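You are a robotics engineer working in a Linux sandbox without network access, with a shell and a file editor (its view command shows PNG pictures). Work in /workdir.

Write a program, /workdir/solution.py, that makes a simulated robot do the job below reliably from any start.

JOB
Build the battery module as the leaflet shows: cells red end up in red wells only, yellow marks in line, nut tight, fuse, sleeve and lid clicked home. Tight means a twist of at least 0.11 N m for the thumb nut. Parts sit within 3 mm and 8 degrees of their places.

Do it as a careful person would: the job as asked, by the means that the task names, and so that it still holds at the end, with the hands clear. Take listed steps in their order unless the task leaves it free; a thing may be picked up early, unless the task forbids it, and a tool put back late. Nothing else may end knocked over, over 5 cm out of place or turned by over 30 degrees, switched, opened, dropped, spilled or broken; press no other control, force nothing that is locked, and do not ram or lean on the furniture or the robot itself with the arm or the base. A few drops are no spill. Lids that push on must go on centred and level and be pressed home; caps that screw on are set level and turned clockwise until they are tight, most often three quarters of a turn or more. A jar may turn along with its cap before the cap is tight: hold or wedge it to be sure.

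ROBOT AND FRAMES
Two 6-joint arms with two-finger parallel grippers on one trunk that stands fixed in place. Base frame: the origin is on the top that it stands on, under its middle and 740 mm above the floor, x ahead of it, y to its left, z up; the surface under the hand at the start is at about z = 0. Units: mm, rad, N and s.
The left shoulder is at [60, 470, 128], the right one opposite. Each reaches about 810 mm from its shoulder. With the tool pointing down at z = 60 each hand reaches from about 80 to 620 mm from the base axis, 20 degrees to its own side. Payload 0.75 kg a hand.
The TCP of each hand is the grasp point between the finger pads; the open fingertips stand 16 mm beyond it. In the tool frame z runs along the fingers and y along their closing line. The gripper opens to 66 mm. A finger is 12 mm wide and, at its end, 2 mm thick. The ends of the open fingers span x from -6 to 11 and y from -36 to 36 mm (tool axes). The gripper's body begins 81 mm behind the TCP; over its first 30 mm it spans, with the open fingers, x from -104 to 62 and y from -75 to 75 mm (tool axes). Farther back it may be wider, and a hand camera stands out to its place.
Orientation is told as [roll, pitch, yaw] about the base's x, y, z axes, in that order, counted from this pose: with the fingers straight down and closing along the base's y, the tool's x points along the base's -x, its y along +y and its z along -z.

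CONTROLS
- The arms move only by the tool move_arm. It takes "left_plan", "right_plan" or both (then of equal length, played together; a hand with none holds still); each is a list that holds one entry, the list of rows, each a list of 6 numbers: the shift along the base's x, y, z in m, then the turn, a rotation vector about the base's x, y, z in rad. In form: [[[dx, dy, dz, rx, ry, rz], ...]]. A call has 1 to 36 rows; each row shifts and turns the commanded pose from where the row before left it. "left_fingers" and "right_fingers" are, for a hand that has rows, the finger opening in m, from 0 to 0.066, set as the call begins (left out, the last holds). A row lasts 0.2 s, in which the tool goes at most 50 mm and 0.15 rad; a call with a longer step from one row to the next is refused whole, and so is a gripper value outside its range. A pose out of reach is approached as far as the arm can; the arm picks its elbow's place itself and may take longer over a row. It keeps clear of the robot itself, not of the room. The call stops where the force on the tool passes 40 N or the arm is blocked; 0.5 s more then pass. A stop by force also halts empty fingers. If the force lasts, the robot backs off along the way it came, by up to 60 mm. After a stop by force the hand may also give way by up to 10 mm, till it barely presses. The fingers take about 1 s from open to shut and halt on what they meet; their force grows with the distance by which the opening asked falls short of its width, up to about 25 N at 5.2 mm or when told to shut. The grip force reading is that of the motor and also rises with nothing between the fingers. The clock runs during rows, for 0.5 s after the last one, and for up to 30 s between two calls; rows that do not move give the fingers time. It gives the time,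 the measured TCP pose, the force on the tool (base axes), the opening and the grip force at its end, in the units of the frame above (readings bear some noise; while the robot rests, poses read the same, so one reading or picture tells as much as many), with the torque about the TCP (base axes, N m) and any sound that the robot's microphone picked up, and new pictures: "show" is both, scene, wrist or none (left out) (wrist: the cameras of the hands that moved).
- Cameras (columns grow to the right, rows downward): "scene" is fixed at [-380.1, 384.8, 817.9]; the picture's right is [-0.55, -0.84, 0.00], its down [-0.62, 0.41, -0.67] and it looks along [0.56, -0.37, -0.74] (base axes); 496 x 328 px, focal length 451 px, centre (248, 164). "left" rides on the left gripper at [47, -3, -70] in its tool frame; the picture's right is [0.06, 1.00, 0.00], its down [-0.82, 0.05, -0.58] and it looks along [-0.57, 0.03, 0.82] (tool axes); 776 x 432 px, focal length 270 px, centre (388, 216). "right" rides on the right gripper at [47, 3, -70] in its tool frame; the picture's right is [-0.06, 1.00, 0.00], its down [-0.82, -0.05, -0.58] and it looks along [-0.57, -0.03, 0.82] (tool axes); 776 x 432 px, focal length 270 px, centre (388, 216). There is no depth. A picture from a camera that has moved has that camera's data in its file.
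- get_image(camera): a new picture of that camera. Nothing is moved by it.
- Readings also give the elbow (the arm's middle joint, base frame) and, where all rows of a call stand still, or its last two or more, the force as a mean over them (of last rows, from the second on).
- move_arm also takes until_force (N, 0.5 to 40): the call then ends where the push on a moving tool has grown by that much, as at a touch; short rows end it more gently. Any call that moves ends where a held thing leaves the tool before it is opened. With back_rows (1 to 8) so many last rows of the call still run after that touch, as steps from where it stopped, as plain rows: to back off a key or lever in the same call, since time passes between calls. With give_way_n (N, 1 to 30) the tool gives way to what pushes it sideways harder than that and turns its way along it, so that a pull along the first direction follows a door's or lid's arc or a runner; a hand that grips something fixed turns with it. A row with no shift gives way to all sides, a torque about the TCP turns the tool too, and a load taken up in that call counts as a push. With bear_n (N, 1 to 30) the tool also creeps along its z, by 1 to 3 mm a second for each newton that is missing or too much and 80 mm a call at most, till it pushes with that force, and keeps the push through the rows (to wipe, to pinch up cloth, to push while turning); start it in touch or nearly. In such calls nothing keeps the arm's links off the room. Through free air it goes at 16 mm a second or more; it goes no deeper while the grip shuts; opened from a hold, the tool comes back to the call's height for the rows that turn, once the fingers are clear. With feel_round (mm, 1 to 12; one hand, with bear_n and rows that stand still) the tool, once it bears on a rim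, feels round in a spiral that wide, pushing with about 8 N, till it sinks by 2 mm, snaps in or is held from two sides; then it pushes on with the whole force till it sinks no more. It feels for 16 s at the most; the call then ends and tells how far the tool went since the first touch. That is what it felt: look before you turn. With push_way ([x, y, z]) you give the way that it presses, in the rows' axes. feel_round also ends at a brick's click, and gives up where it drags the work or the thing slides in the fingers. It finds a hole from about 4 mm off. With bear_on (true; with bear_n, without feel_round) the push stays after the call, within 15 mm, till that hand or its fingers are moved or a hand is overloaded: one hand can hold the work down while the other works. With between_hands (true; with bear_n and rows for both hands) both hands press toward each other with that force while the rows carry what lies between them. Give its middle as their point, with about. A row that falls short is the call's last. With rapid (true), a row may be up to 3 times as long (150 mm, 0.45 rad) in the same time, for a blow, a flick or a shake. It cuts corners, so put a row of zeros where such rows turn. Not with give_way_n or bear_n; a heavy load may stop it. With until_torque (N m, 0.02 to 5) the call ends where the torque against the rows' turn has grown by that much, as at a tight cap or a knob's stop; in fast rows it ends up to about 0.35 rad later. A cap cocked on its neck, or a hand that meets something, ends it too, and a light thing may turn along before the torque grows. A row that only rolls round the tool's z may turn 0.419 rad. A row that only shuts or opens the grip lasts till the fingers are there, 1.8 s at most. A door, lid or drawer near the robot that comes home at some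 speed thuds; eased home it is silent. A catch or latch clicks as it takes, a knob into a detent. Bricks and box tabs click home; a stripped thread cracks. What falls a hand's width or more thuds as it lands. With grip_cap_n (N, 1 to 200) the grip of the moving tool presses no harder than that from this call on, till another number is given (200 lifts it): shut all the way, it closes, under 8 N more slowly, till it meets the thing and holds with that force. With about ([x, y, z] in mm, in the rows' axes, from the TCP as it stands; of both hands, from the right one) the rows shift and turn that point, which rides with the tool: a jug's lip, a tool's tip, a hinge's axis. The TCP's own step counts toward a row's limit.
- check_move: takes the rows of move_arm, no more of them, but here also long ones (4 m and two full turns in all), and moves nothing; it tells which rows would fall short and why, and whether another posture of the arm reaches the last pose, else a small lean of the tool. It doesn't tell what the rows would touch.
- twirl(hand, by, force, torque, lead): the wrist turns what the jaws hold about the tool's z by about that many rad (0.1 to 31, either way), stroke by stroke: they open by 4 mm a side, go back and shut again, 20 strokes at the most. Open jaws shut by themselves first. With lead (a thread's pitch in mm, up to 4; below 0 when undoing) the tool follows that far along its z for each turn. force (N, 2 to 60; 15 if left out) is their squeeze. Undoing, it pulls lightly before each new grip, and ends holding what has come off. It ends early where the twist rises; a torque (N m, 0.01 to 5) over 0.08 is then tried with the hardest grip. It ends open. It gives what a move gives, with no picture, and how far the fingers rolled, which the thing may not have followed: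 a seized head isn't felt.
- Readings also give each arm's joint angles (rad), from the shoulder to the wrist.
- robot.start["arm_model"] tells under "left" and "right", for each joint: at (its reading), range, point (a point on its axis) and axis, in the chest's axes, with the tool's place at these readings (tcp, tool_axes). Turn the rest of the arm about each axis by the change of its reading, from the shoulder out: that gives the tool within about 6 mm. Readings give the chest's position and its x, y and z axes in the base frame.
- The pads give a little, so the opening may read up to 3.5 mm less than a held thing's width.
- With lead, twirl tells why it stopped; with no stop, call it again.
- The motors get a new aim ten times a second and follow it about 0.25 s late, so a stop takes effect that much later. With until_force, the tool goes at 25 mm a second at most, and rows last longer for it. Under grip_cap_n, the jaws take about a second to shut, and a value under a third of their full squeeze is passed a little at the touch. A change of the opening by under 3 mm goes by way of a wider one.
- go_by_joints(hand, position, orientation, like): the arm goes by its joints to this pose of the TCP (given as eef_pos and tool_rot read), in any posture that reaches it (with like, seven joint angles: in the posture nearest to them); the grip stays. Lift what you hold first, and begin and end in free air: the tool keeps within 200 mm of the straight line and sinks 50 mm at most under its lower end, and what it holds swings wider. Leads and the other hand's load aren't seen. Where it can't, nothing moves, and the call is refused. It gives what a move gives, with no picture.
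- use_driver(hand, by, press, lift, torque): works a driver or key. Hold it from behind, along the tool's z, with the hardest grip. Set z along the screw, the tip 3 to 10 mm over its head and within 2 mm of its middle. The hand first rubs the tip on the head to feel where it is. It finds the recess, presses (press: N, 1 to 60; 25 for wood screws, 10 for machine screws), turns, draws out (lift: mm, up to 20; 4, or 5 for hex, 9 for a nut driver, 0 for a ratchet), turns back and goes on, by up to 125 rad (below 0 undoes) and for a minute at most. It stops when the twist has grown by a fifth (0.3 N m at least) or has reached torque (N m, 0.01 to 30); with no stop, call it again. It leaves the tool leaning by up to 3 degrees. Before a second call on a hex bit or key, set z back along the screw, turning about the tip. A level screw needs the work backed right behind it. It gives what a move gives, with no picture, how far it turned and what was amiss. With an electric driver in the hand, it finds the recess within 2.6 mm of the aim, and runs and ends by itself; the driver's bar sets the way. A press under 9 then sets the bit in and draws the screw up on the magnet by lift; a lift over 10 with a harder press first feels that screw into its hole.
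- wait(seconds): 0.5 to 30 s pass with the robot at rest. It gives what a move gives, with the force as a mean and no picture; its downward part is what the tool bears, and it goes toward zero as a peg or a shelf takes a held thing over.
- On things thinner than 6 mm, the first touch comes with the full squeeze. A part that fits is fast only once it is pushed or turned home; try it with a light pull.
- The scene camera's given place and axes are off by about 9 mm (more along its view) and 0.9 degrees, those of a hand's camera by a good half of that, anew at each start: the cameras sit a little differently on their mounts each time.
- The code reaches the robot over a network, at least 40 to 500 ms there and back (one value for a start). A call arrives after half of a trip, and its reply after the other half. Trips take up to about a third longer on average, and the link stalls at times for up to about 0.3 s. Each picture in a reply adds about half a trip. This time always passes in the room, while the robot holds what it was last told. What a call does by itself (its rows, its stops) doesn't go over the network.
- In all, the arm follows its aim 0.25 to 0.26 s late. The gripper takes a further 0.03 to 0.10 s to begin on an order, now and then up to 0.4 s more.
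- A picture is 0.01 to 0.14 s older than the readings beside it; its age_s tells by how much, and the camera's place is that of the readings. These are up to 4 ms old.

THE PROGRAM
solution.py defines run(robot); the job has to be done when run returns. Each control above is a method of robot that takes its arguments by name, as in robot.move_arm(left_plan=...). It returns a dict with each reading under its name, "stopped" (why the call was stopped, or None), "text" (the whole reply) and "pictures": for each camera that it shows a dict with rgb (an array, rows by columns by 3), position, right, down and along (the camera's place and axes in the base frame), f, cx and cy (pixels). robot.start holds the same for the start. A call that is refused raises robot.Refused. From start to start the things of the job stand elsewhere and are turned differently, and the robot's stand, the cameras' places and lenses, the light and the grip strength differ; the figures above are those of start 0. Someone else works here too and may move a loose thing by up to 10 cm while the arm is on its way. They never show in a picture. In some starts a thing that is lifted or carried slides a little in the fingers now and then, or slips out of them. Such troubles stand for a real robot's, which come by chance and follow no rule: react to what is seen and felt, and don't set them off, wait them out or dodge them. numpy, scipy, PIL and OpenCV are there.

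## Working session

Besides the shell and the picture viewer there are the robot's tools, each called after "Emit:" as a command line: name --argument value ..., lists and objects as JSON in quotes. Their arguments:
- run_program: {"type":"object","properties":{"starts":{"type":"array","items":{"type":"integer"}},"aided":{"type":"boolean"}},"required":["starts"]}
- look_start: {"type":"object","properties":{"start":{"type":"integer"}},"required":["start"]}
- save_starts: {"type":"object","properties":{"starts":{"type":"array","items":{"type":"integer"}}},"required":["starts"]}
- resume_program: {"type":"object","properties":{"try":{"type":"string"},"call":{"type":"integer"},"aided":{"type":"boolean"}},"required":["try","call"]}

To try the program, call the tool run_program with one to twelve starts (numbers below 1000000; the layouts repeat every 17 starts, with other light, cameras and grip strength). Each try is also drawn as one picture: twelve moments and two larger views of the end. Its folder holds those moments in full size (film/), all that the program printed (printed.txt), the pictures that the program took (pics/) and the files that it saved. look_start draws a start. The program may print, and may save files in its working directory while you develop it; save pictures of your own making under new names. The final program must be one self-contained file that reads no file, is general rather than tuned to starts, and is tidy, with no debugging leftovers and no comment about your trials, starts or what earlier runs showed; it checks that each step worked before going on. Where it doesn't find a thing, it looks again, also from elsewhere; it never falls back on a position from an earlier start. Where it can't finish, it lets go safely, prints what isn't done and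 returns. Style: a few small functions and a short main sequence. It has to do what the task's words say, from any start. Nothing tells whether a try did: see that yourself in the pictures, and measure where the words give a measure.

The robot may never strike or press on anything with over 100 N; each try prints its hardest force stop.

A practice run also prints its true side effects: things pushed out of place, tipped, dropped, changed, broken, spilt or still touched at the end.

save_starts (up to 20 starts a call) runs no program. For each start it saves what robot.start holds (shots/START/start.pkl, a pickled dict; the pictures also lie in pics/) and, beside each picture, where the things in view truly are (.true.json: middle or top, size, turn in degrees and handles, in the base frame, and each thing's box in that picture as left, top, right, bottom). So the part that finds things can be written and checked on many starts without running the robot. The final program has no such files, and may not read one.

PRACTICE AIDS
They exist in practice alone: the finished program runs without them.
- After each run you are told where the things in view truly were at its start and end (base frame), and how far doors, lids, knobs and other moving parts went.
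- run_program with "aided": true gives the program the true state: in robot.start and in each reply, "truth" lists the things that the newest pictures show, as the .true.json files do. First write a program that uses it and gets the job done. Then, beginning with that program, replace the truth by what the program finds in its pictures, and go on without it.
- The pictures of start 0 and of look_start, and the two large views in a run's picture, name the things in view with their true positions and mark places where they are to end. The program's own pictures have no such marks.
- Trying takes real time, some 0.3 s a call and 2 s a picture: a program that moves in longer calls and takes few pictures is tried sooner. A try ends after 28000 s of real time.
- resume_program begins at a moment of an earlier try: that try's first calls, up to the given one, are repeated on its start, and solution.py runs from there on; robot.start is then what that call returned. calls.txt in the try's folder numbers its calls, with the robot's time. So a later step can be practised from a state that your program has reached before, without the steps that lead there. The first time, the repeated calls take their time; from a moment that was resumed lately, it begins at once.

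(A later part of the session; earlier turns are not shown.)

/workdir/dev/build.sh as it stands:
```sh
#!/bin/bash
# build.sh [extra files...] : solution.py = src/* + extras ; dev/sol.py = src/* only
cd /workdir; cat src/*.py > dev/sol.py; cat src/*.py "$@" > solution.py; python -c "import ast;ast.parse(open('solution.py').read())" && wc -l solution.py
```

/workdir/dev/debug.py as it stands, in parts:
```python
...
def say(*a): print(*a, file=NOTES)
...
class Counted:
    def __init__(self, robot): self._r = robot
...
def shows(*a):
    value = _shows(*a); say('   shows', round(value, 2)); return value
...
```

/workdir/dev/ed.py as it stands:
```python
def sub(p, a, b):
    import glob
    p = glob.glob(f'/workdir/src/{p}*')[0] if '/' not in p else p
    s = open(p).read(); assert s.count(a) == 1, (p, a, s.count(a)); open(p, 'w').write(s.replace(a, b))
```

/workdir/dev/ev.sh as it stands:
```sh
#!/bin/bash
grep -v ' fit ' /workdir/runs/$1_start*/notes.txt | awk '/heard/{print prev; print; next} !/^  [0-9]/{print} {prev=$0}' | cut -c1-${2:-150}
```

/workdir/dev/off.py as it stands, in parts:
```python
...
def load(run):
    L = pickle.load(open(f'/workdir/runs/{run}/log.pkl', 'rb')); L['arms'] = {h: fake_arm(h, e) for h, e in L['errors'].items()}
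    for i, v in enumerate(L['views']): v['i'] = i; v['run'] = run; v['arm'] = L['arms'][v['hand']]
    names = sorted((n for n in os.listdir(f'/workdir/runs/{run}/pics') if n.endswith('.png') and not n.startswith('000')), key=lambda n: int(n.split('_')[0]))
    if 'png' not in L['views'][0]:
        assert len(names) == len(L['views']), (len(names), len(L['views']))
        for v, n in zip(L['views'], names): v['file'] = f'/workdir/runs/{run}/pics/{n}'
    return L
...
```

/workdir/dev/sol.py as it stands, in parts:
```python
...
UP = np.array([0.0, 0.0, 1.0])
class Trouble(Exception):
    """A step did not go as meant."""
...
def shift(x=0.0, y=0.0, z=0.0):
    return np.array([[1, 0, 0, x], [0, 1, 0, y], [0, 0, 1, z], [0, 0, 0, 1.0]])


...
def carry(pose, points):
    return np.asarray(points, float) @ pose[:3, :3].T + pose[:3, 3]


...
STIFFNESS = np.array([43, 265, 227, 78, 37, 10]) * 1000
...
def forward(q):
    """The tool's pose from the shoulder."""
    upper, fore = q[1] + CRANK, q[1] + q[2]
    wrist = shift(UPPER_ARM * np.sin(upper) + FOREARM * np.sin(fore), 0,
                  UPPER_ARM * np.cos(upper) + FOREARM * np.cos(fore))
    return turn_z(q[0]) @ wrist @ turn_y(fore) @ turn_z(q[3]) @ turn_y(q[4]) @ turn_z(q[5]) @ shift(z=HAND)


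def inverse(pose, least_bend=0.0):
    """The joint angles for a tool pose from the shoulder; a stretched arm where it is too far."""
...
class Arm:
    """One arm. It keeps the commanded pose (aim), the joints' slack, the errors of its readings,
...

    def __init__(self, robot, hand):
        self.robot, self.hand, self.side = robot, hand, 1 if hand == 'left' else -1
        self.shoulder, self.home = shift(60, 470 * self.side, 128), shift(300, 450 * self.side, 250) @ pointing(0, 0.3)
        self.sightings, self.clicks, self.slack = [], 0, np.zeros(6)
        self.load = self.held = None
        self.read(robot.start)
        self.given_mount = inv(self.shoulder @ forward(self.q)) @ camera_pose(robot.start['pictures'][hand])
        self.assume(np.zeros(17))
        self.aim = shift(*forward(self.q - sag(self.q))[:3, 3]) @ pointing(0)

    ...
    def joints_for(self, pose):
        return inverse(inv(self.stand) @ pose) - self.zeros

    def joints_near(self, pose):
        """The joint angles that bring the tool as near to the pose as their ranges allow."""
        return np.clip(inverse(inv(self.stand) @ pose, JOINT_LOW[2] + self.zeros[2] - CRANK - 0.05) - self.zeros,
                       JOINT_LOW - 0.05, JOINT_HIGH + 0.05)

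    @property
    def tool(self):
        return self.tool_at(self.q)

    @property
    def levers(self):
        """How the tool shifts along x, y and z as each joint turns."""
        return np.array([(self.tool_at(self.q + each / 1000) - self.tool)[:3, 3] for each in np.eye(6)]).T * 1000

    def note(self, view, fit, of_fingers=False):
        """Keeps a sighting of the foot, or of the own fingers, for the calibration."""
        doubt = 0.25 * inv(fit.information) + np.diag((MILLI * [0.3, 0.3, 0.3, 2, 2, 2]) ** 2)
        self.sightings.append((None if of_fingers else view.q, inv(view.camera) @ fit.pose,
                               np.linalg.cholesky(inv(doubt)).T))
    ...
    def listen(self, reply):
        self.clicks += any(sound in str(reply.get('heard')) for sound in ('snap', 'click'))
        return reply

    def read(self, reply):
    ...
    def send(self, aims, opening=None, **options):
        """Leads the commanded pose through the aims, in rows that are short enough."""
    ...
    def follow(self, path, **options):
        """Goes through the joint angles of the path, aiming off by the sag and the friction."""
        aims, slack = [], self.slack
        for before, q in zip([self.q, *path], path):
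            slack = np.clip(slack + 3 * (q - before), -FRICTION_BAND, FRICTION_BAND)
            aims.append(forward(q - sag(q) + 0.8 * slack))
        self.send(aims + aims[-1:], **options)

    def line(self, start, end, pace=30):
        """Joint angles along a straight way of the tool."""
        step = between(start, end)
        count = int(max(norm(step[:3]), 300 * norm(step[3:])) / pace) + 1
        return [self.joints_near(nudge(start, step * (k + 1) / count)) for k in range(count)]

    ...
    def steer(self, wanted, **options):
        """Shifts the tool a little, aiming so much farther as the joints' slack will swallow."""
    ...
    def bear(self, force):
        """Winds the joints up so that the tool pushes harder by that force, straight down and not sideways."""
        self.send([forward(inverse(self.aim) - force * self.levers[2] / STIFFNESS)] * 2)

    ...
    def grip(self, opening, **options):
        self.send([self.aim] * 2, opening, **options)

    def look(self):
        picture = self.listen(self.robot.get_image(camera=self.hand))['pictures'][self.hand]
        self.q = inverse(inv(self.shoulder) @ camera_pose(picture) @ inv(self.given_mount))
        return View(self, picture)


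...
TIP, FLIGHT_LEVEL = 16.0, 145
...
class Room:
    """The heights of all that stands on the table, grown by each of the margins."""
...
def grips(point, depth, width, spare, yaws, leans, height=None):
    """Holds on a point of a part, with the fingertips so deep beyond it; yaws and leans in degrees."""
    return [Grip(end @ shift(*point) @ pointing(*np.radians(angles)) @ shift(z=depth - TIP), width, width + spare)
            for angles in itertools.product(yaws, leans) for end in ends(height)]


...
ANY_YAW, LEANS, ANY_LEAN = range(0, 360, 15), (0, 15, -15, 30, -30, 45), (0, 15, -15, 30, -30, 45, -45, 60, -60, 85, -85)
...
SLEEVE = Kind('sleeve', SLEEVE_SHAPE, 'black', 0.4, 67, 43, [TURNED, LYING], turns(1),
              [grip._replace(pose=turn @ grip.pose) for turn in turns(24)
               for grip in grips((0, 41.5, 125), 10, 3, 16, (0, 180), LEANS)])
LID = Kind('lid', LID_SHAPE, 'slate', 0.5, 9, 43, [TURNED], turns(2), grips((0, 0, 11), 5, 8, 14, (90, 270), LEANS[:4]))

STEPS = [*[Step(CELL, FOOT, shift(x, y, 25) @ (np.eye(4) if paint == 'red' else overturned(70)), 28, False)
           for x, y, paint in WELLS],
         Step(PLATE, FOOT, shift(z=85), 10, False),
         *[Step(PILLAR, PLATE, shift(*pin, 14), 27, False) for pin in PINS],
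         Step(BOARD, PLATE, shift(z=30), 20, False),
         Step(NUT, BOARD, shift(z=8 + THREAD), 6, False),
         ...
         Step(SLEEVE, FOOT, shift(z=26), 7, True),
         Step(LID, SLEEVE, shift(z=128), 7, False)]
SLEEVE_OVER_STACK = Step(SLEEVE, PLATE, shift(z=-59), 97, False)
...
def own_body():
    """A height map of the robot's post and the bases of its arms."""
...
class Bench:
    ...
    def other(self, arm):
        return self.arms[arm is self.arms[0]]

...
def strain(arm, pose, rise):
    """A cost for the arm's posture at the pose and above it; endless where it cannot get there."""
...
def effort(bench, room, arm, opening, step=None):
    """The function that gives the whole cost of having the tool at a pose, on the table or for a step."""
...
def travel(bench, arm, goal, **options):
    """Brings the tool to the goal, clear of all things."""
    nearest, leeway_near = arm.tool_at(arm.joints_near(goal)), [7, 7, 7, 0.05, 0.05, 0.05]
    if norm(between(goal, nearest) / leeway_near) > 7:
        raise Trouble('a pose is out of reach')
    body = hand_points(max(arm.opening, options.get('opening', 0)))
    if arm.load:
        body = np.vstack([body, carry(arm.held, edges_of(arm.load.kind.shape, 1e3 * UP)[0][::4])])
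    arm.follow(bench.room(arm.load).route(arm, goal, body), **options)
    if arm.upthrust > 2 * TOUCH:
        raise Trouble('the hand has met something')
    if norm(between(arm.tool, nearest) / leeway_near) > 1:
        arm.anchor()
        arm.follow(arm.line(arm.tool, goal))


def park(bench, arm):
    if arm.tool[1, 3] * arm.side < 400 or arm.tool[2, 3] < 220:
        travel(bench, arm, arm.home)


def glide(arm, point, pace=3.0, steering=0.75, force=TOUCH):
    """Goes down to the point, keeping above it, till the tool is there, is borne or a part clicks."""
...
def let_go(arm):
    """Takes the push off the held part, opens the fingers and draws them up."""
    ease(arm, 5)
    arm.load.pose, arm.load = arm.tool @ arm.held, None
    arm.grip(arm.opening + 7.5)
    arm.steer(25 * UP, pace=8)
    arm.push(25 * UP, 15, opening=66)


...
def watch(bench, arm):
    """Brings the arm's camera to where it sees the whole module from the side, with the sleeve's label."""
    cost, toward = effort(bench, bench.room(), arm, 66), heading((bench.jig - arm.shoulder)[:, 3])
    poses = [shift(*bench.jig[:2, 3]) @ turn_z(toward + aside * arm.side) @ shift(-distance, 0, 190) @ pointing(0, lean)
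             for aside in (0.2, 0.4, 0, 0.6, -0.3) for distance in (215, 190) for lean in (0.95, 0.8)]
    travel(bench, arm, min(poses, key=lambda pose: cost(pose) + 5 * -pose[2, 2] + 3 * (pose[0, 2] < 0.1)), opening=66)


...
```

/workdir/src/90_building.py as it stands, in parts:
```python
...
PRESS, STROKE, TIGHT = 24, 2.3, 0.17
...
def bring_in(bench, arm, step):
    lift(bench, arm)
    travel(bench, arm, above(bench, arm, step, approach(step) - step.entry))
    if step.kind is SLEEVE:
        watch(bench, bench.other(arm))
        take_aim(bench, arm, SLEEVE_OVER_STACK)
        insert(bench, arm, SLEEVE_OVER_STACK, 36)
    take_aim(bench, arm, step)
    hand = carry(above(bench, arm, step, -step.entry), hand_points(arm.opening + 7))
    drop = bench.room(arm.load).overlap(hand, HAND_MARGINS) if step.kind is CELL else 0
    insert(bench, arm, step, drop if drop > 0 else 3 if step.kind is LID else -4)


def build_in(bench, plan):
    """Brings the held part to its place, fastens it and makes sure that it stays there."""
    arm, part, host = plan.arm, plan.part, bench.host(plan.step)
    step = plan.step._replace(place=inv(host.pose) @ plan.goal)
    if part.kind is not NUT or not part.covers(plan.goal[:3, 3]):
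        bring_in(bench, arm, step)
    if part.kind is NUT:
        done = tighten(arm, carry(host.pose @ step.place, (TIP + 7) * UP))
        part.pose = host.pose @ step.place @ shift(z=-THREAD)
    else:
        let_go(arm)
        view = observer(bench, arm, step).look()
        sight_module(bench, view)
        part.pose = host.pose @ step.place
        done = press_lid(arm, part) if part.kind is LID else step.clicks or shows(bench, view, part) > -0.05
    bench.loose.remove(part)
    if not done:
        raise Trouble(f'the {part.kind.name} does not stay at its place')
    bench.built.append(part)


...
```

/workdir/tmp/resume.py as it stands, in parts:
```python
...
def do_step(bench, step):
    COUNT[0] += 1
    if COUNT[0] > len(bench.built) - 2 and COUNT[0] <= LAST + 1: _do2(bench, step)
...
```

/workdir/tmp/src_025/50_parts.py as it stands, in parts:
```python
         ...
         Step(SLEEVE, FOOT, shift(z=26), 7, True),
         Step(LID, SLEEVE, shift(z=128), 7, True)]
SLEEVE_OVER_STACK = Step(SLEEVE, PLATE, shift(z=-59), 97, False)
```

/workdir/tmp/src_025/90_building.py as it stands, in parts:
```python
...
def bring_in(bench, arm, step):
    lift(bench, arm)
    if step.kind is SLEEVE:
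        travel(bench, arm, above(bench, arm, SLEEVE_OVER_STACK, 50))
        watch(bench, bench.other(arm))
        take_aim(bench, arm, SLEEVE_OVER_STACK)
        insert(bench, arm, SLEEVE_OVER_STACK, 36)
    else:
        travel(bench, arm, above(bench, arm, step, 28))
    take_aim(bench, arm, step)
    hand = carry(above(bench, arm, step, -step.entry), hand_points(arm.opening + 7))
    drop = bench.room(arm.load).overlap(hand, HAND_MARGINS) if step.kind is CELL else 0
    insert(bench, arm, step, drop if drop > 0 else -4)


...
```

```bash
cd /workdir && cat > tmp/exp.py <<'EOF'
def tr(arm, text):
    r = arm.robot.get_image(camera='scene'); say(text, [(t['centre'], t['yaw'], t['tilt'], t['foot_top_z']) for t in r['truth'] if t['name'] in ('module sleeve', 'module lid')], r.get('heard'))
def force(arm, f): arm.send([forward(inverse(arm.aim) + np.array(f) @ arm.levers / STIFFNESS)] * 2)
def press(arm):
    clicks, f = arm.clicks, 0
    while arm.clicks == clicks and f < 24:
        arm.bear(2); f += 2
    say('snapped at', f)
    while f < 34:
        arm.bear(3); f += 3
    tr(arm, f'pressed {f} {arm.upthrust:.1f}')
    while f > 20:
        arm.bear(-4); f -= 4
    for d in ((1, 0, 0), (0, 1, 0), (0, -1, 0)):
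        for k in range(3): force(arm, np.array(d) * 2.5)
        tr(arm, f'lateral {d}')
        for k in range(3): force(arm, np.array(d) * -2.5)
    say('jerk down'); arm.bear(10); say('fast release')
    arm.bear(-f - 10)
    tr(arm, 'released')
STEP_BUDGET = 150
EOF
dev/build.sh dev/debug.py tmp/resume.py tmp/exp.py
```

```text
1760 solution.py
```

Emit:
resume_program --try "028_start58" --call 724 --aided true

```text
start 58: the program ran to its end; ended at 1238 s after 84 calls; force stops 0; side effects: none; picture: runs/048_start58/film.png
truly, at the start (base frame, mm): battery cell middle [194.0, 124.0, 35.0], turned 136.0 degrees; battery cell middle [336.0, 191.0, 43.0], turned -106.0 degrees; battery cell middle [400.0, 224.0, 43.0], turned -106.0 degrees; battery cell middle [322.0, 143.0, 43.0], turned -106.0 degrees; battery cell middle [372.0, 128.0, 43.0], turned -106.0 degrees; battery cell middle [228.0, 14.0, 35.0], turned -131.0 degrees; battery cell middle [386.0, 176.0, 43.0], turned -106.0 degrees; link plate middle [47.0, -123.0, 25.0], turned 21.0 degrees; contact pillar middle [392.0, -238.0, 8.0], turned -38.0 degrees; control board middle [308.0, -549.0, 8.0], turned 168.0 degrees; thumb nut middle [176.0, -114.0, 10.0], turned -39.0 degrees; pink fuse middle [218.0, -465.0, 20.0], turned -174.0 degrees; module sleeve middle [305.0, -240.0, 68.0], turned 77.0 degrees; module lid middle [455.0, -425.0, 8.0], turned -150.0 degrees; cell board middle [354.0, 159.0, 11.0], turned -106.0 degrees; module foot middle [281.0, -100.0, 31.0], turned -90.0 degrees
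truly, at the end (base frame, mm): module sleeve middle [284.0, -101.0, 93.0], turned -90.0 degrees; module lid middle [284.0, -101.0, 161.0], turned -91.0 degrees; parts board middle [246.0, -430.0, 8.0], turned -82.0 degrees; cell board middle [351.0, 162.0, 11.0], turned -106.0 degrees; module foot middle [280.0, -100.0, 31.0], turned -90.0 degrees; pencil middle [693.0, -544.0, 89.0], turned -29.0 degrees; ring binder middle [660.0, -700.0, 159.0], turned -88.0 degrees
```

```bash
cd /workdir && dev/ev.sh 048 150 | head -24
```

```text
== step 14 lid 1
PLAN 1 0.4 0s right lid build [ 457. -425.   22.    0.    0.   30.] [ 285. -100.  175.    0.   -0.   90.]
   level 1.7 offset [0 0] miss [ 0.5 -1.2] True
  46 r bear       [283.5 -97.6 183.7  -0.6   0.2  89.7] F [ 2.1  4.  14.7] w 0.0  
  47 r bear       [284.  -97.6 182.8  -0.6   0.2  89.7] F [ 3.5  6.7 16.9] w 0.0  {'heard': 'snap, pop'}
snapped at 18
pressed 36 27.4 [([284.0, -101.0, 92.0], -90.0, 0, [25.0, 160.0]), ([284.0, -101.0, 161.0], -90.0, 0, [153.0, 168.0])] None
lateral (1, 0, 0) [([289.0, -102.0, 95.0], -91.0, 3, [24.0, 165.0]), ([292.0, -104.0, 163.0], -92.0, 3, [152.0, 173.0])] None
lateral (0, 1, 0) [([284.0, -98.0, 93.0], -90.0, 2, [24.0, 162.0]), ([284.0, -96.0, 162.0], -91.0, 2, [153.0, 171.0])] None
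lateral (0, -1, 0) [([285.0, -104.0, 94.0], -91.0, 2, [25.0, 163.0]), ([284.0, -107.0, 162.0], -91.0, 2, [153.0, 171.0])] None
jerk down
fast release
released [([284.0, -101.0, 93.0], -90.0, 0, [25.0, 160.0]), ([284.0, -101.0, 161.0], -91.0, 0, [153.0, 168.0])] None
truth [([284.0, -100.0, 162.0], -90.0, 0, [154.0, 169.0])]
peak MB 171 cpu 4
```

```bash
cd /workdir && tail -32 runs/042_start55/solution.py | cut -c1-220; grep -E '^  (4[6-9]|5[0-9]|6[0-2]) ' runs/042_start55/notes.txt | cut -c1-130; tail -28 runs/040_start55/solution.py | cut -c1-220
```

```text
_survey2, _do2, COUNT = survey, do_step, [0]
def survey(bench, views, lost=None):
    if views: _survey2(bench, views, lost)
def do_step(bench, step):
    COUNT[0] += 1
    if COUNT[0] > len(bench.built) - 2 and COUNT[0] <= LAST + 1: _do2(bench, step)
LAST = 14
def press_lid(arm, lid):
    bench = BENCH[0]; helper = bench.other(arm)
    def tr(text):
        r = arm.robot.get_image(camera='scene'); say(text, [(t['centre'], t['yaw'], t['tilt'], t['foot_top_z']) for t in r['truth'] if t['name'] in ('module sleeve', 'module foot', 'module lid')], r.get('heard'))
    def force(arm, f): arm.send([forward(inverse(arm.aim) + np.array(f) @ arm.levers / STIFFNESS)] * 2)
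    arm.grip(0)
    bar = carry(lid.pose, 15 * UP) - arm.tool[:3, :3] @ [3, 0, TIP]
    glide(arm, bar + 10 * UP, 8)
    glide(arm, bar + 2 * UP, 2.5)
    c = arm.clicks; f = 0
    while arm.clicks == c and f < 26: arm.bear(2); f += 2
    tr('snapped')
    toward = -1.65; way = turn_z(toward)[:3, 0]
    at = lambda gap: shift(*lid.pose[:2, 3], 62) @ turn_z(toward) @ shift(-43 - gap) @ pointing(0, 0.97) @ shift(2, 0, -TIP)
    travel(bench, helper, at(30), opening=0); helper.anchor(); helper.follow(helper.line(helper.tool, at(10), 6))
    c = helper.clicks
    for k in range(4): helper.steer((at(2) - helper.tool)[:3, 3] * 0.7)
    for k in range(14):
        if helper.clicks > c: break
        force(helper, 1.2 * way - 0.9 * UP * (k > 4))
    tr('pressed')
    helper.push(-30 * way); arm.bear(-f)
    arm.steer(40 * UP, pace=8); tr('end')
    return True
STEP_BUDGET = 110
  46 r bear       [291.9  -1.4 184.4   0.5 -13.9  91. ] F [ 4.2  7.5 16.9] w 0.0  {'heard': 'snap, pop'}
  48 l travel     [300.3  88.5  71.7   0.6 -55.6 -94.9] F [2.1 0.  3.5] w 0.0  
  49 l press_lid  [298.2  70.   70.1  -0.1 -55.8 -94.1] F [-5.3  5.6  2. ] w 0.0  
  50 l press_lid  [297.9  63.2  69.3  -0.  -55.7 -94.3] F [-4.8  6.4  1.8] w 0.0  
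  51 l press_lid  [297.4  61.8  69.7  -0.  -55.7 -94.2] F [-5.9  9.2  2.2] w 0.0  
  52 l press_lid  [297.6  61.7  69.7  -0.  -55.7 -94.2] F [-4.2  8.2  4.1] w 0.0  
  53 l press_lid  [297.8  61.5  69.6  -0.  -55.7 -94.2] F [-7.3 11.8  5.3] w 0.0  
  54 l force      [298.3  61.6  69.4  -0.  -55.6 -94.2] F [-4.4 12.4  5. ] w 0.0  
  55 l force      [298.7  61.4  69.4   0.2 -55.6 -94.4] F [-3.5 13.9  5.9] w 0.0  
  56 l force      [298.7  61.4  69.5   0.1 -55.6 -94.3] F [-2.9 15.1  5.3] w 0.0  
  57 l force      [298.8  61.4  69.5   0.1 -55.6 -94.3] F [-3.7 16.2  3.9] w 0.0  
  58 l force      [298.8  61.3  69.6   0.1 -55.6 -94.3] F [-2.9 17.9  4.3] w 0.0  {'heard': 'snap'}
  60 l press_lid  [283.6  73.9  67.9  -1.9 -55.9 -95.3] F [ 6.5 -6.3 -4.4] w 0.0  {'heard': 'pop'}
  61 r bear       [292.5  -0.6 184.8   0.4 -14.2  91. ] F [2.6 3.5 1.8] w 0.0  
  62 r press_lid  [291.5  -2.8 227.3  -0.  -14.5  91.9] F [ -6.6 -14.   -6.4] w 0.0  
def survey(bench, views, lost=None):
    if views: _survey2(bench, views, lost)
def do_step(bench, step):
    COUNT[0] += 1
    if COUNT[0] > len(bench.built) - 2 and COUNT[0] <= LAST + 1: _do2(bench, step)
LAST = 14
_do3 = do_step
def do_step(bench, step):
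    _do3(bench, step)
    if step.kind is not LID: return
    arm = bench.arms[1]; lid = bench.built[-1]
    def tr(text):
        r = arm.robot.get_image(camera='scene'); say(text, [(t['centre'], t['yaw'], t['tilt'], t['foot_top_z']) for t in r['truth'] if t['name'] in ('module sleeve', 'module foot', 'module lid')], r.get('heard'))
    def force(arm, f): arm.send([forward(inverse(arm.aim) + np.array(f) @ arm.levers / STIFFNESS)] * 2)
    tr('after')
    at = lambda arm, gap: shift(*lid.pose[:2, 3], 80) @ turn_z(-arm.side * np.pi / 2) @ shift(-43 - gap) @ pointing(0, 0.95) @ shift(-3, 0, -TIP)
    for arm in bench.arms:
        travel(bench, arm, at(arm, 25), opening=0); arm.anchor(); arm.follow(arm.line(arm.tool, at(arm, 8), 6))
        for k in range(3): arm.steer((at(arm, 2) - arm.tool)[:3, 3] * 0.7)
    c = sum(a.clicks for a in bench.arms)
    for k in range(12):
        for arm in bench.arms: force(arm, [0, -1.5 * arm.side, -1.0 * (k > 2)])
        if sum(a.clicks for a in bench.arms) > c or arm.tool[2, 3] < 68: break
    tr('pressed')
    for k in range(k + 1):
        for arm in bench.arms: force(arm, [0, 1.5 * arm.side, 0.75])
    for arm in bench.arms: arm.follow(arm.line(arm.tool, at(arm, 25), 6))
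    tr('end')
```

```bash
cd /workdir && cat > tmp/exp.py <<'EOF'
def tr(arm, text):
    r = arm.robot.get_image(camera='scene'); say(text, [(t['centre'], t['yaw'], t['tilt'], t['foot_top_z']) for t in r['truth'] if t['name'] in ('module sleeve', 'module lid')], r.get('heard'))
def force(arm, f): arm.send([forward(inverse(arm.aim) + np.array(f) @ arm.levers / STIFFNESS)] * 2)
_press_lid = press_lid
def press_lid(arm, lid):
    _press_lid(arm, lid); tr(arm, 'snapped')
    frame = lid.pose @ inv(arm.held); frame[:3, 3] = carry(lid.pose, 2.3 * UP)
    pose = frame @ shift(-3, 38.6, -TIP)
    arm.follow(arm.line(arm.tool, shift(z=28) @ pose, 10), opening=28)
    glide(arm, pose[:3, 3] + 2 * UP, 5)
    glide(arm, pose[:3, 3] - 3 * UP, 1.5)
    c = arm.clicks
    arm.grip(0); say('grip', arm.opening, round(arm.tool[2, 3] - pose[2, 3], 1)); tr(arm, 'gripped')
    for k in range(18):
        if arm.clicks == c: arm.bear(2)
        else: break
    else: k += 1
    say('bore', 2 * k, round(arm.upthrust, 1), round(arm.tool[2, 3] - pose[2, 3], 1)); tr(arm, 'pressed')
    watch(BENCH[0], BENCH[0].other(arm)); BENCH[0].other(arm).look(); arm.look()
    if k: arm.bear(-k); arm.bear(-k)
    arm.grip(24); arm.steer(40 * UP, pace=8); tr(arm, 'end')
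    return True
STEP_BUDGET = 150
EOF
dev/build.sh dev/debug.py tmp/resume.py tmp/exp.py
```

```text
1762 solution.py
```

Emit:
resume_program --try "028_start55" --call 713 --aided true

```text
start 55: the program ran to its end; ended at 1213 s after 74 calls; force stops 0; side effects: none; picture: runs/049_start55/film.png
truly, at the start (base frame, mm): battery cell middle [114.0, 324.0, 35.0], turned 66.0 degrees; battery cell middle [345.0, 283.0, 43.0], turned -110.0 degrees; battery cell middle [411.0, 312.0, 43.0], turned -110.0 degrees; battery cell middle [328.0, 236.0, 43.0], turned -110.0 degrees; battery cell middle [377.0, 218.0, 43.0], turned -110.0 degrees; battery cell middle [178.0, 83.0, 35.0], turned 96.0 degrees; battery cell middle [394.0, 265.0, 43.0], turned -110.0 degrees; link plate middle [248.0, -146.0, 25.0], turned -2.0 degrees; contact pillar middle [368.0, -396.0, 8.0], turned 122.0 degrees; control board middle [486.0, -256.0, 23.0], turned -48.0 degrees; thumb nut middle [163.0, 12.0, 10.0], turned -96.0 degrees; module sleeve middle [407.0, -108.0, 68.0], turned -7.0 degrees; module lid middle [494.0, -255.0, 8.0], turned -146.0 degrees; module foot middle [281.0, 0.0, 31.0], turned -90.0 degrees; cell board middle [361.0, 250.0, 11.0], turned -110.0 degrees; parts board middle [260.0, -295.0, 8.0], turned -90.0 degrees
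truly, at the end (base frame, mm): module sleeve middle [285.0, 0.0, 93.0], turned -89.0 degrees; module lid middle [285.0, 0.0, 161.0], turned -90.0 degrees; parts board middle [260.0, -295.0, 8.0], turned -90.0 degrees; cell board middle [358.0, 252.0, 11.0], turned -109.0 degrees; ring binder middle [660.0, -600.0, 159.0], turned -88.0 degrees; pencil middle [693.0, -444.0, 89.0], turned -29.0 degrees; pen middle [696.0, -475.0, 75.0], turned 29.0 degrees
```

```bash
cd /workdir && dev/ev.sh 049 150 | head -24; ls runs/049*/pics | tail -8
```

```text
== step 14 lid 1
PLAN 1 1.0 0s right lid build [ 504. -249.   25.    1.  -15.   34.] [292.   1. 175.  -0. -15.  91.]
   level 1.3 offset [0 0] miss [ 0.7 -0.9] True
  45 r bear       [291.4   0.4 185.5   0.2 -14.   91.3] F [ 5.9  7.3 13.3] w 0.0  
  46 r bear       [290.9  -0.3 184.8   0.3 -13.6  91.2] F [-1.9 -4.3 10.5] w 0.0  {'heard': 'snap, pop'}
snapped [([285.0, -1.0, 93.0], -89.0, 0, [25.0, 160.0]), ([285.0, -1.0, 161.0], -90.0, 0, [153.0, 168.0])] None
  63 r glide      [253.2   1.6 172.3  -0.7 -16.1  91.1] F [3.7 9.3 8.7] w 28.0  
  64 r grip       [253.9   1.2 172.9  -0.7 -16.6  91.1] F [-0.4  1.6  4.7] w 10.0  {'heard': 'snap'}
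grip 10.0 0.6
gripped [([285.0, 0.0, 93.0], -89.0, 0, [25.0, 160.0]), ([285.0, 0.0, 161.0], -90.0, 0, [153.0, 168.0])] None
bore 0 5.0 0.6
pressed [([285.0, 0.0, 93.0], -89.0, 0, [25.0, 160.0]), ([285.0, 0.0, 161.0], -90.0, 0, [153.0, 168.0])] None
end [([285.0, 0.0, 93.0], -89.0, 0, [25.0, 160.0]), ([285.0, 0.0, 161.0], -90.0, 0, [153.0, 168.0])] None
truth [([285.0, -1.0, 161.0], -90.0, 0, [153.0, 168.0])]
peak MB 184 cpu 4
836_scene.json
836_scene.png
838_left.json
838_left.png
839_right.json
839_right.png
842_scene.json
842_scene.png
```

```bash
cd /workdir && cat > tmp/exp.py <<'EOF'
def tr(arm, text):
    r = arm.robot.get_image(camera='scene'); say(text, [(t['centre'], t['yaw'], t['tilt'], t['foot_top_z']) for t in r['truth'] if t['name'] in ('module sleeve', 'module lid')], r.get('heard'))
def press_lid(arm, lid):
    frame = lid.pose @ inv(arm.held); frame[:3, 3] = carry(lid.pose, 2.3 * UP)
    pose = frame @ shift(-3, 38.6, -TIP)
    arm.follow(arm.line(arm.tool, shift(z=28) @ pose, 10), opening=28)
    glide(arm, pose[:3, 3] + 3 * UP, 5)
    glide(arm, pose[:3, 3] + 0.5 * UP, 1.5)
    c = arm.clicks; tr(arm, 'before')
    arm.grip(0); say('grip', arm.opening, round(arm.tool[2, 3] - pose[2, 3], 1)); tr(arm, 'gripped')
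    for k in range(16):
        if arm.clicks == c: arm.bear(2)
        else: break
    else: k += 1
    say('bore', 2 * k, round(arm.upthrust, 1), round(arm.tool[2, 3] - pose[2, 3], 1)); tr(arm, 'pressed')
    if k: arm.bear(-k); arm.bear(-k)
    arm.grip(24); arm.steer(40 * UP, pace=8); tr(arm, 'end')
    return True
STEP_BUDGET = 150
EOF
dev/build.sh dev/debug.py tmp/resume.py tmp/exp.py
```

```text
1758 solution.py
```

Emit:
resume_program --try "028_start55" --call 713 --aided true

```text
start 55: the program ran to its end; ended at 1217 s after 84 calls; force stops 0; side effects: none; picture: runs/050_start55/film.png
truly, at the start (base frame, mm): battery cell middle [114.0, 324.0, 35.0], turned 66.0 degrees; battery cell middle [345.0, 283.0, 43.0], turned -110.0 degrees; battery cell middle [411.0, 312.0, 43.0], turned -110.0 degrees; battery cell middle [328.0, 236.0, 43.0], turned -110.0 degrees; battery cell middle [377.0, 218.0, 43.0], turned -110.0 degrees; battery cell middle [178.0, 83.0, 35.0], turned 96.0 degrees; battery cell middle [394.0, 265.0, 43.0], turned -110.0 degrees; link plate middle [248.0, -146.0, 25.0], turned -2.0 degrees; contact pillar middle [368.0, -396.0, 8.0], turned 122.0 degrees; control board middle [486.0, -256.0, 23.0], turned -48.0 degrees; thumb nut middle [163.0, 12.0, 10.0], turned -96.0 degrees; module sleeve middle [407.0, -108.0, 68.0], turned -7.0 degrees; module lid middle [494.0, -255.0, 8.0], turned -146.0 degrees; module foot middle [281.0, 0.0, 31.0], turned -90.0 degrees; cell board middle [361.0, 250.0, 11.0], turned -110.0 degrees; parts board middle [260.0, -295.0, 8.0], turned -90.0 degrees
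truly, at the end (base frame, mm): link plate middle [285.0, -1.0, 110.0], turned -89.0 degrees; control board middle [285.0, 0.0, 122.0], turned -91.0 degrees; thumb nut middle [285.0, -1.0, 133.0], turned -132.0 degrees; pink fuse middle [284.0, -27.0, 135.0], turned -94.0 degrees; module sleeve middle [284.0, 0.0, 93.0], turned -88.0 degrees; module lid middle [284.0, 0.0, 162.0], turned -84.0 degrees; parts board middle [260.0, -295.0, 8.0], turned -90.0 degrees; cell board middle [358.0, 252.0, 11.0], turned -109.0 degrees; ring binder middle [660.0, -600.0, 159.0], turned -88.0 degrees; pencil middle [693.0, -444.0, 89.0], turned -29.0 degrees; pen middle [696.0, -475.0, 75.0], turned 29.0 degrees
```

```bash
cd /workdir && dev/ev.sh 050 150 | head -24; cat src/85_survey*; cat src/55_bench*
```

```text
== step 14 lid 1
PLAN 1 1.0 0s right lid build [ 504. -249.   25.    1.  -15.   34.] [292.   1. 175.  -0. -15.  91.]
   level 6.6 offset [0 0] miss [0.2 1.1] False
   level 3.1 offset [0 0] miss [ 1.3 -1. ] True
before [([285.0, 0.0, 93.0], -89.0, 0, [25.0, 160.0]), ([285.0, 0.0, 162.0], -90.0, 2, [153.0, 171.0])] None
grip 9.8 1.7
gripped [([285.0, 0.0, 93.0], -89.0, 0, [25.0, 160.0]), ([285.0, -1.0, 162.0], -90.0, 1, [154.0, 170.0])] None
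bore 32 33.2 0.8
pressed [([282.0, -2.0, 94.0], -88.0, 2, [24.0, 163.0]), ([280.0, -3.0, 162.0], -90.0, 3, [152.0, 173.0])] None
end [([284.0, 0.0, 93.0], -88.0, 0, [25.0, 160.0]), ([284.0, 0.0, 162.0], -84.0, 0, [154.0, 169.0])] None
truth [([285.0, 0.0, 162.0], -90.0, 0, [154.0, 169.0])]
peak MB 178 cpu 5


# ---------------------------------------------------------------- looking round

def glance(arm, pose):
    """A picture from as near to the pose as the arm gets, on a way high above all things."""
    with contextlib.suppress(Trouble):
        arm.follow(arm.swing(arm.q, arm.joints_near(pose)), opening=66)
    return arm.look()


def sweep(arm, aside=0.0):
    """Pictures of the arm's half of the table; toward the table's end the hand keeps near its own base."""
    stations = np.array([(1.3, -1), (1.3, 1), (0.85, 1), (0.8, -1), (0.3, -1), (0.45, 1), (0.05, 1), (-0.25, -1)])
    return [glance(arm, arm.shoulder @ turn_z(-inward * arm.side) @ shift(np.clip(275 + 150 * inward, 220, 350), 0, 125)
                   @ pointing(1.15 * turn * arm.side, -0.1)) for inward, turn in stations - (aside, 0)]


def vantages(bench, arm, point, height):
    """Poses of many kinds, high above all things, from which the camera sees the point beside the fingers."""
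    room, outward = Room(bench.fixed), heading(point - arm.shoulder[:3, 3])
    for yaw, lean in ((0, 0.75), (0.8, 0.55), (1.5, 0.3), (0, 0), (-1.5, 0.3), (-0.8, 0.55), (0, 0.35)):
        camera = pointing(outward + yaw, lean) @ arm.mount
        way = camera[:3, :3] @ [0, -0.3, 1]
        eye = point + way * (height + camera[2, 3] - point[2]) / way[2]
        pose = shift(*(eye - camera[:3, 3])) @ pointing(outward + yaw, lean)
        pose = arm.tool_at(arm.joints_near(pose))
        if pose[2, 3] > height - 25 and room.overlap(carry(pose, HAND_BODY), 3) < 0:
            yield pose


def learn_from(view, foot):
    """Calibrates the view's arm by the foot, if the view shows it."""
    view.locate()
    for guess in [foot] + [shift(*(point - foot[:3, 3])[:2]) @ foot for _, point in blobs([view], 'red', [45], 35, 1)]:
        fit = seek_shape(view, LANDMARK, guess, UNCALIBRATED, scatter(guess, FOOT_SCATTER))
        if fit.share > 0.55 and fit.count > 100:
            view.arm.note(view, fit)
            view.arm.calibrate(foot)
            return


def learn_fingers(view):
    view.locate()
    view.fingers, own = [], view.fingers
    fit = fit_shape([view], fingers(view.opening), view.tool, np.array([3, 3, 5, 10, 10, 30]), (), (24, 12, 6, 3, 2))
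    view.fingers = own
    if fit.share > 0.6:
        view.arm.note(view, fit, of_fingers=True)
    return fit.share > 0.6


def find_bearings(bench):
    """Finds the foot and calibrates both arms by it; gives the pictures that it took for that."""
    for aside in (0, 0.2, -0.2):
        sweeps = [sweep(arm, aside) for arm in bench.arms[::-1]][::-1]
        foot = find_foot(sweeps[0][:4] + sweeps[1][:4])
        if foot is not None:
            break
    else:
        raise Trouble('the foot is not to be seen')
    for arm, views in zip(bench.arms, sweeps):
        views += [glance(arm, pose) for pose in vantages(bench, arm, carry(foot, 30 * UP), 205)]
        glance(arm, arm.home)
        for view in views[::-1]:
            learn_from(view, foot)
        any(learn_fingers(view) for view in views[7::-1])
        arm.calibrate(foot)
    left, right = (arm.stand[:3, 3] for arm in bench.arms)
    foot = inv(shift(*(left + right)[:2] / 2) @ turn_z(heading(left - right) - np.pi / 2) @ shift(-60)) @ foot
    for arm, views in zip(bench.arms, sweeps):
        arm.calibrate(foot)
        for view in views:
            view.locate()
    bench.jig, bench.built = foot, [Part(JIG, foot), Part(FOOT, foot)]
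    return sweeps[0] + sweeps[1]


def survey(bench, views, lost=None):
    """Maps the table and finds all loose parts; the lost kind is sought in every posture."""
    bench.fixed, bench.table, bench.bare = chart(views)
    bench.loose = []
    for kind in (SLEEVE, CELL, PLATE, BOARD, LID, NUT, PILLAR, FUSE):
        bench.loose += find_parts(bench, views, kind, kind is lost)
    for part in bench.loose:
        if part.kind is SLEEVE:
            turn_to_label(views, part)


def look_again(bench, step, attempt):
    """Looks for the step's lost part from new places; it may also have fallen into its own place."""
    for arm in bench.arms:
        park(bench, arm)
    views = [view for arm in bench.arms for view in sweep(arm, 0.2 * np.sin(2 * attempt))]
    arm, part = bench.arms[int(bench.jig[1, 3] < 0)], Part(step.kind, bench.host(step).pose @ step.place)
    closer = [glance(arm, pose) for pose in vantages(bench, arm, part.middle, 240)]
    if np.median([shows(bench, view, part) for view in closer or views]) > 0.15:
        bench.built.append(part)
    survey(bench, views + closer, step.kind if attempt > 1 else None)
    if part in bench.built and step.kind in (NUT, FUSE, SLEEVE, LID):
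        bench.loose.append(bench.built.pop())

# ---------------------------------------------------------------- what is known of the bench

def own_body():
    """A height map of the robot's post and the bases of its arms."""
    heights = np.zeros(MAP_SIZE, np.float32)
    stamp(heights, [Rod('black', 0, 110, 48), Rod('black', 0, 250, 34), Rod('black', 0, 600, 34, (-40, 0))])
    for y in (-470, 470):
        stamp(heights, [Rod('black', 0, height, radius, (60, y)) for height, radius in ((12, 100), (120, 89), (150, 62))])
    return heights


class Bench:
    """The arms, the loose and the built parts, maps of the table, and the tool poses of failed attempts."""

    def __init__(self, robot):
        self.arms = [Arm(robot, 'left'), Arm(robot, 'right')]
        self.loose, self.built, self.failed = [], [], []
        self.fixed, self.table, self.bare, self.jig = own_body(), None, None, None

    def other(self, arm):
        return self.arms[arm is self.arms[0]]

    def room(self, without=None):
        """What the hand has to keep clear of while it handles a part; the table is no higher than that part is seen."""
        heights = self.fixed.copy()
        for part in self.loose + self.built:
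            if part is not without:
                stamp(heights, part.solids)
        if without:
            heights[heights == 0] = min(edges_of(without.solids, 1e5 * UP)[0][:, 2].min(), 0)
        return Room(heights)

    @contextlib.contextmanager
    def attempting(self, *poses):
        """If what is done with these tool poses fails, they are shunned from then on."""
        self.failed += poses
        yield
        del self.failed[-len(poses):]

    def near(self, part):
        return solids_near([other for other in self.loose + self.built if other is not part], part.middle)

    def host(self, step):
        return next(part for part in self.built if part.kind is step.host)

    def missing(self, kind):
        """How many parts of the kind are neither built in nor found."""
        return sum(step.kind is kind for step in STEPS) - sum(part.kind is kind for part in self.built + self.loose)
```

```bash
cd /workdir/dev && head -22 ../src/10_geometry.py && cat debug.py | cut -c1-240 && cat ../src/70_plan.py | head -60
```

```text
"""Builds the battery module with two soft arms that are guided by their hand cameras.

Poses are 4 x 4 matrices in the base frame, in mm. A part's own frame stands on its
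lowest point, turned as the part is to sit in the module.
"""
import collections
import contextlib
import copy
import functools
import itertools

import cv2
import numpy as np
from numpy.linalg import inv, norm
from scipy.optimize import least_squares
from scipy.spatial.distance import cdist
from scipy.spatial.transform import Rotation
from scipy.stats import qmc

UP = np.array([0.0, 0.0, 1.0])



# ======== debug hooks
import pickle, time, traceback, sys
np.set_printoptions(suppress=True, precision=1, linewidth=170)
cv2.setNumThreads(1); LOG = []; MOVES = []; TAG = ['cal']; TRUTH = {}; STATES = []; BENCH = []
NAMES = {'battery cell': CELL, 'link plate': PLATE, 'contact pillar': PILLAR, 'control board': BOARD, 'thumb nut': NUT, 'pink fuse': FUSE, 'module sleeve': SLEEVE, 'module lid': LID}
def look_logged(self):
    reply = self.listen(self.robot.get_image(camera=self.hand))
    p = reply['pictures'][self.hand]
    self.q = inverse(inv(self.shoulder) @ camera_pose(p) @ inv(self.given_mount))
    view = View(self, p); view.number = len(LOG)
    if reply.get('heard'): say('  look heard', reply['heard'])
    LOG.append(dict(f=p['f'], mount=self.given_mount, tag=TAG[0], hand=self.hand, q=self.q, opening=self.opening, errors=self.errors.copy(), truth=reply.get('truth'), fits=[], call=CALLS[0],
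                    parts=[(p.kind.name, p.pose) for p in BENCH[0].built + BENCH[0].loose]))
    return view
Arm.look = look_logged
NOTES = open('notes.txt', 'w', buffering=1)
def say(*a): print(*a, file=NOTES)
_fit = seek_shape; _read = Arm.read; CALLS = [0]
def short(T): return np.r_[T[:3, 3], np.degrees(Rotation.from_matrix(T[:3, :3]).as_euler('xyz'))]
def caller(skip=('send', 'push', 'follow', 'read_logged', 'steer', 'fit_logged', 'sight', 'sight_load')):
    f = sys._getframe(1)
    while f.f_code.co_name in skip: f = f.f_back
    return f.f_code.co_name
def read_logged(self, reply):
    _read(self, reply); h = self.hand
    if not hasattr(self, 'stand'): return
    MOVES.append((CALLS[0], h, caller(), inverse(self.aim), self.q.copy(), self.slack.copy(), reply[h + '_wrist_force'], reply[h + '_ft_torque'], bool(reply['stopped'])))
    extra = {k: v for k, v in reply.items() if not k.startswith(('left_', 'right_', 'chest', 'left joints', 'right joints')) and k not in ('clock', 'text', 'pictures', 'truth', 'arm_model', 'stops so far') and v}
    say(f"  {CALLS[0]} {h[0]} {caller():10}", short(self.tool @ pointing(0)), 'F', np.array(reply[h + '_wrist_force']), 'w', self.opening, f'tw {self.twist:.2f}' * (caller() == 'roll'), extra or '')
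def fit_logged(view, shape, guess, *a, **k):
    views = [view]; f = _fit(view, shape, guess, *a, **k); name = next((k[:-6] for k, v in globals().items() if v is shape), 'other')
    if shape is not LANDMARK:
        LOG[views[0].number]['fits'].append((name, guess, f.pose, f.share))
        say(f"    v{views[0].number} fit {name} {f.share:.2f} n{f.count}", short(f.pose), 'd', between(guess, f.pose) / MILLI)
    return f
Arm.read = read_logged; seek_shape = fit_logged
class Enough(Exception): pass
class Counted:
    def __init__(self, robot): self._r = robot
    def __getattr__(self, k):
        v = getattr(self._r, k)
        if k in ('start', 'Refused'): return v
        def call(**kw):
            CALLS[0] += 1
            if CALLS[0] > BUDGET[0]: raise Enough()
            return v(**kw)
        return call
BUDGET = [1100]
def trouble_init(self, text): Exception.__init__(self, text); say('TROUBLE', CALLS[0], str(text)[:110])
Trouble.__init__ = trouble_init
_survey, _choose, _do_step, _run, _bench = survey, choose, do_step, run, Bench.__init__
def bench_init(self, robot): BENCH.append(self); _bench(self, robot)
Bench.__init__ = bench_init
def survey(bench, views, lost=None):
    t = time.time(); _survey(bench, views, lost)
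    say('SURVEY', f'v{views[0].number}..{len(LOG) - 1}', round(time.time() - t), 's', ' '.join(f"{p.kind.name.split()[-1][:3]}({p.middle[0]:.0f},{p.middle[1]:.0f},{p.middle[2]:.0f}" + (f"/{np.degrees(np.arccos(np.clip(p.pose[2, 2], -1, 1)))
def choose(bench, step):
    STATES.append(dict(call=CALLS[0], step=len(bench.built) - 2, arms=[dict(aim=a.aim, slack=a.slack, errors=a.errors, given_mount=a.given_mount) for a in bench.arms], table=cv2.imencode('.png', np.uint8(bench.table))[1], jig=bench.jig, fai
    t = time.time(); p = _choose(bench, step)
    say('PLAN', CALLS[0], f'{p.cost:.1f} {time.time() - t:.0f}s', p.arm.hand, p.part.kind.name, 'build' if p.step else 'RELAY', *(short(X @ p.grip.pose @ pointing(0)).round() for X in (p.part.pose, p.goal)))
    return p
def do_step(bench, step):
    TAG[0] = str(len(bench.built) - 2); say('== step', TAG[0], step.kind.name, CALLS[0]); BUDGET[0] = min(CALLS[0] + STEP_BUDGET, TOTAL_BUDGET); _do_step(bench, step)
    say('truth', [(t['centre'], t['yaw'], t['tilt'], t['foot_top_z']) for t in LOG[-1]['truth'] or [] if NAMES.get(t['name']) is step.kind and norm(np.array(t['centre'][:2]) - bench.built[-1].pose[:2, 3]) < 14])
_lower, _shows = lower, shows
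def lower(arm, step, seat, stop):
    ok = _lower(arm, step, seat, stop); f = sys._getframe(1).f_locals
    say('   level', round(arm.tool[2, 3] - seat[2], 1), 'offset', f['offset'][:2], 'miss', arm.tool[:2, 3] - seat[:2], ok); return ok
def shows(*a):
    value = _shows(*a); say('   shows', round(value, 2)); return value
STEP_BUDGET, TOTAL_BUDGET = 400, 1500
def run(robot):
    try: _run(Counted(robot))
    except Enough: print('call budget spent in step', TAG[0])
    except Exception: traceback.print_exc(file=sys.stdout)
    import resource; say('peak MB', resource.getrusage(0).ru_maxrss // 1024, 'cpu', round(time.process_time()))
    pickle.dump(dict(views=LOG, states=STATES, moves=MOVES, errors={a.hand: a.errors for a in BENCH[0].arms}), open('log.pkl', 'wb'))


# ---------------------------------------------------------------- choosing a hold

Plan = collections.namedtuple('Plan', 'cost part arm grip goal step')
NO_PLAN, DETOUR = Plan(np.inf, *[None] * 5), 3.5


def cheapest(plans):
    return min(plans, key=lambda plan: plan.cost, default=NO_PLAN)


def strain(arm, pose, rise):
    """A cost for the arm's posture at the pose and above it; endless where it cannot get there."""
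    if pose[2, 2] > -0.2 or abs(pose[2, 1]) > 0.55:
        return np.inf
    low, high = arm.joints_for(pose), arm.joints_for(shift(z=rise) @ pose)
    spare = np.min([low - JOINT_LOW, high - JOINT_LOW, JOINT_HIGH - low, JOINT_HIGH - high], axis=0)
    if spare.min() < 0:
        return np.inf
    return 6 * np.maximum(0.35 - spare, 0).sum() + 0.7 * abs(low[3]) + 0.15 * abs(low[5]) + 5 * (1 + pose[2, 2])


def crowding(room, pose, opening, leeway_up):
    """A cost for how near the hand comes to other things; endless where staying that much higher would not clear them."""
    points = carry(pose, hand_points(opening))
    overlap = max(room.overlap(points, HAND_MARGINS), 0)
    if overlap > leeway_up:
        return np.inf
    return overlap / 4 + np.clip(room.overlap(points + overlap * UP, HAND_MARGINS + 1), 0, 12) / 4


def awkwardness(room, kind, pose):
    """A cost for building a part in with the tool leaning, or with the camera looking across something."""
    if kind is NUT and pose[2, 2] > -0.99:
        return np.inf
    return 8 * (pose[2, 0] + 0.1) ** 2 + (room.overlap(carry(pose, [(24, -4, 0), (24, 4, 0)]), 0) > -10)


def approach(step):
    """From how high above its seat a part is brought in; a cell has to clear its neighbours, the sleeve the stack."""
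    return 84 if step.kind is CELL else 142 if step.kind is SLEEVE else step.entry + 24


def effort(bench, room, arm, opening, step=None):
    """The function that gives the whole cost of having the tool at a pose, on the table or for a step."""
    rise, leeway_up = (0.8 * approach(step), 20 if step.kind is CELL else 1.5) if step else (45, 5)
    failed, known = np.reshape(bench.failed, (-1, 4, 4)), {}

    def cost(pose):
        key = np.rint(pose * 500 + 0.123).astype(int).tobytes()
        if key not in known:
            known[key] = strain(arm, pose, rise) + (awkwardness(room, step.kind, pose) if step else 0)
            if known[key] < np.inf:
                letdowns = (norm((failed - pose) * [100, 100, 100, 1], axis=(1, 2)) < 60).sum()
                known[key] += crowding(room, pose, opening, leeway_up) + 0.7 * letdowns ** 2
        return known[key]

    return cost
```

```bash
cd /workdir/dev && cat > /tmp/e1.py <<'EOF'
from ed import sub
sub('10', "import itertools\n", "import itertools\nimport re\n")
sub('40', """    def __init__(self, robot, hand):
        self.robot, self.hand, self.side = robot, hand, 1 if hand == 'left' else -1""", """    def __init__(self, robot, hand, sounds):
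        self.robot, self.hand, self.side = robot, hand, 1 if hand == 'left' else -1""")
sub('40', "self.sightings, self.clicks, self.slack = [], 0, np.zeros(6)", "self.sightings, self.sounds, self.slack = [], sounds, np.zeros(6)")
sub('40', """        self.clicks += any(sound in str(reply.get('heard')) for sound in ('snap', 'click'))
        return reply
""", """        self.sounds.extend(re.findall('snap|click|pop', str(reply.get('heard'))))
        return reply

    @property
    def clicks(self):
        return len(self.sounds) - self.sounds.count('pop')
""")
sub('55', """        self.arms = [Arm(robot, 'left'), Arm(robot, 'right')]
        self.loose, self.built, self.failed = [], [], []
""", """        self.loose, self.built, self.failed, self.sounds = [], [], [], []
        self.arms = [Arm(robot, hand, self.sounds) for hand in ('left', 'right')]
""")
sub('55', """    def other(self, arm):""", """    @property
    def popped(self):
        \"\"\"Whether the last catch that was heard has let go.\"\"\"
        return self.sounds[-1:] == ['pop']

    def other(self, arm):""")
sub('55', "The arms, the loose and the built parts, maps of the table, and the tool poses of failed attempts.", "The arms, the loose and the built parts, maps of the table, the sounds of catches, and failed tool poses.")
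sub('50', "shift(z=128), 7, False)]", "shift(z=128), 7, True)]")
sub('50', """LEANS[:4]))

STEPS""", """LEANS[:4]))
# holds on the lid's rim together with the sleeve's wall
RIM_GRIPS = [grip._replace(pose=grip.pose @ shift(-3)) for x in (-38.6, 38.6)
             for grip in grips((x, 0, 2.5), 0, 11, 17, (90, 270), LEANS[:3])]

STEPS""")
s = open('../src/90_building.py').read()
a, b = s.index('def press_lid'), s.index('def lower')
open('../src/90_building.py', 'w').write(s[:a] + s[b:])
sub('90', "drop if drop > 0 else 3 if step.kind is LID else -4", "drop if drop > 0 else -4")
sub('90', "done = press_lid(arm, part) if part.kind is LID else step.clicks or shows(bench, view, part) > -0.05", "done = part.kind is LID or (not bench.popped if step.clicks else shows(bench, view, part) > -0.05)")
sub('90', """def run(robot):""", """def press_again(bench, arm, grip):
    \"\"\"Takes that hold on the closed module and presses it down till it clicks.\"\"\"
    pose = bench.built[-1].pose @ grip.pose
    bench.failed.append(pose)
    park(bench, bench.other(arm))
    travel(bench, arm, shift(z=35) @ pose, opening=grip.opening)
    glide(arm, pose[:3, 3] + 2 * UP, 5)
    glide(arm, pose[:3, 3] - 3 * UP, 1.5)
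    arm.grip(0)
    if bench.popped:
        press(arm)
    let_go(arm)


def secure(bench):
    \"\"\"The lid's click may jolt the sleeve off its catch; then it is pressed home again.\"\"\"
    def cost(choice):
        arm, grip = choice
        return effort(bench, Room(own_body()), arm, grip.opening)(bench.built[-1].pose @ grip.pose)

    for holds in (RIM_GRIPS, RIM_GRIPS, LID.grips, RIM_GRIPS, RIM_GRIPS):
        if bench.popped:
            with contextlib.suppress(Trouble):
                press_again(bench, *min(itertools.product(bench.arms, holds), key=cost))
    if bench.popped:
        raise Trouble('its catch has let go')


def run(robot):""")
sub('90', """            do_step(bench, step)
    except Trouble as trouble:
        left = [step.kind.name for step in STEPS[max(len(bench.built) - 2, 0):]]""", """            do_step(bench, step)
        secure(bench)
    except Trouble as trouble:
        left = [step.kind.name for step in STEPS[max(len(bench.built) - 2, 0):]] or [SLEEVE.name]""")
sub('80', """    arm.load.pose, arm.load = arm.tool @ arm.held, None
    arm.grip(arm.opening + 7.5)""", """    if arm.load:
        arm.load.pose, arm.load = arm.tool @ arm.held, None
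    arm.grip(arm.opening + 7.5)""")
EOF
PYTHONPATH=. python3 /tmp/e1.py; cd ..; cat > tmp/exp.py <<'EOF'
def tr(arm, text):
    r = arm.robot.get_image(camera='scene'); t = {t['name']: t for t in r['truth']}; say(text, [(t[k]['centre'], t[k]['yaw']) for k in ('module sleeve', 'module lid')]); return t
_secure = secure; SIZE = [2]
def press(arm):
    clicks, force = arm.clicks, 0
    while arm.clicks == clicks and force < PRESS:
        arm.bear(SIZE[0]); force += SIZE[0]
    say('press', SIZE[0], force, round(arm.upthrust, 1), arm.reply.get('heard'))
    arm.bear(-force)
def secure(bench):
    _secure(bench); arm = bench.arms[1]; tr(arm, 'secured')
    for size in SIZES:
        grip = min(LID.grips, key=lambda g: strain(arm, bench.built[-1].pose @ g.pose, 30)); pose = bench.built[-1].pose @ grip.pose
        park(bench, bench.other(arm)); travel(bench, arm, shift(z=25) @ pose, opening=grip.opening); glide(arm, pose[:3, 3], 8); arm.grip(0)
        f = 0
        while not bench.popped and f < 24: arm.bear(-3); f += 3
        arm.bear(f); say('pulled', f, bench.popped)
        if bench.popped:
            SIZE[0] = size; press(arm); SIZE[0] = 2
        let_go(arm); _secure(bench)
    tr(arm, 'end')
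STEP_BUDGET = 600; SIZES = (8, 24, 2, 8, 24, 2, 8, 24)
EOF
dev/build.sh dev/debug.py tmp/resume.py tmp/exp.py
```

```text
1791 solution.py
```

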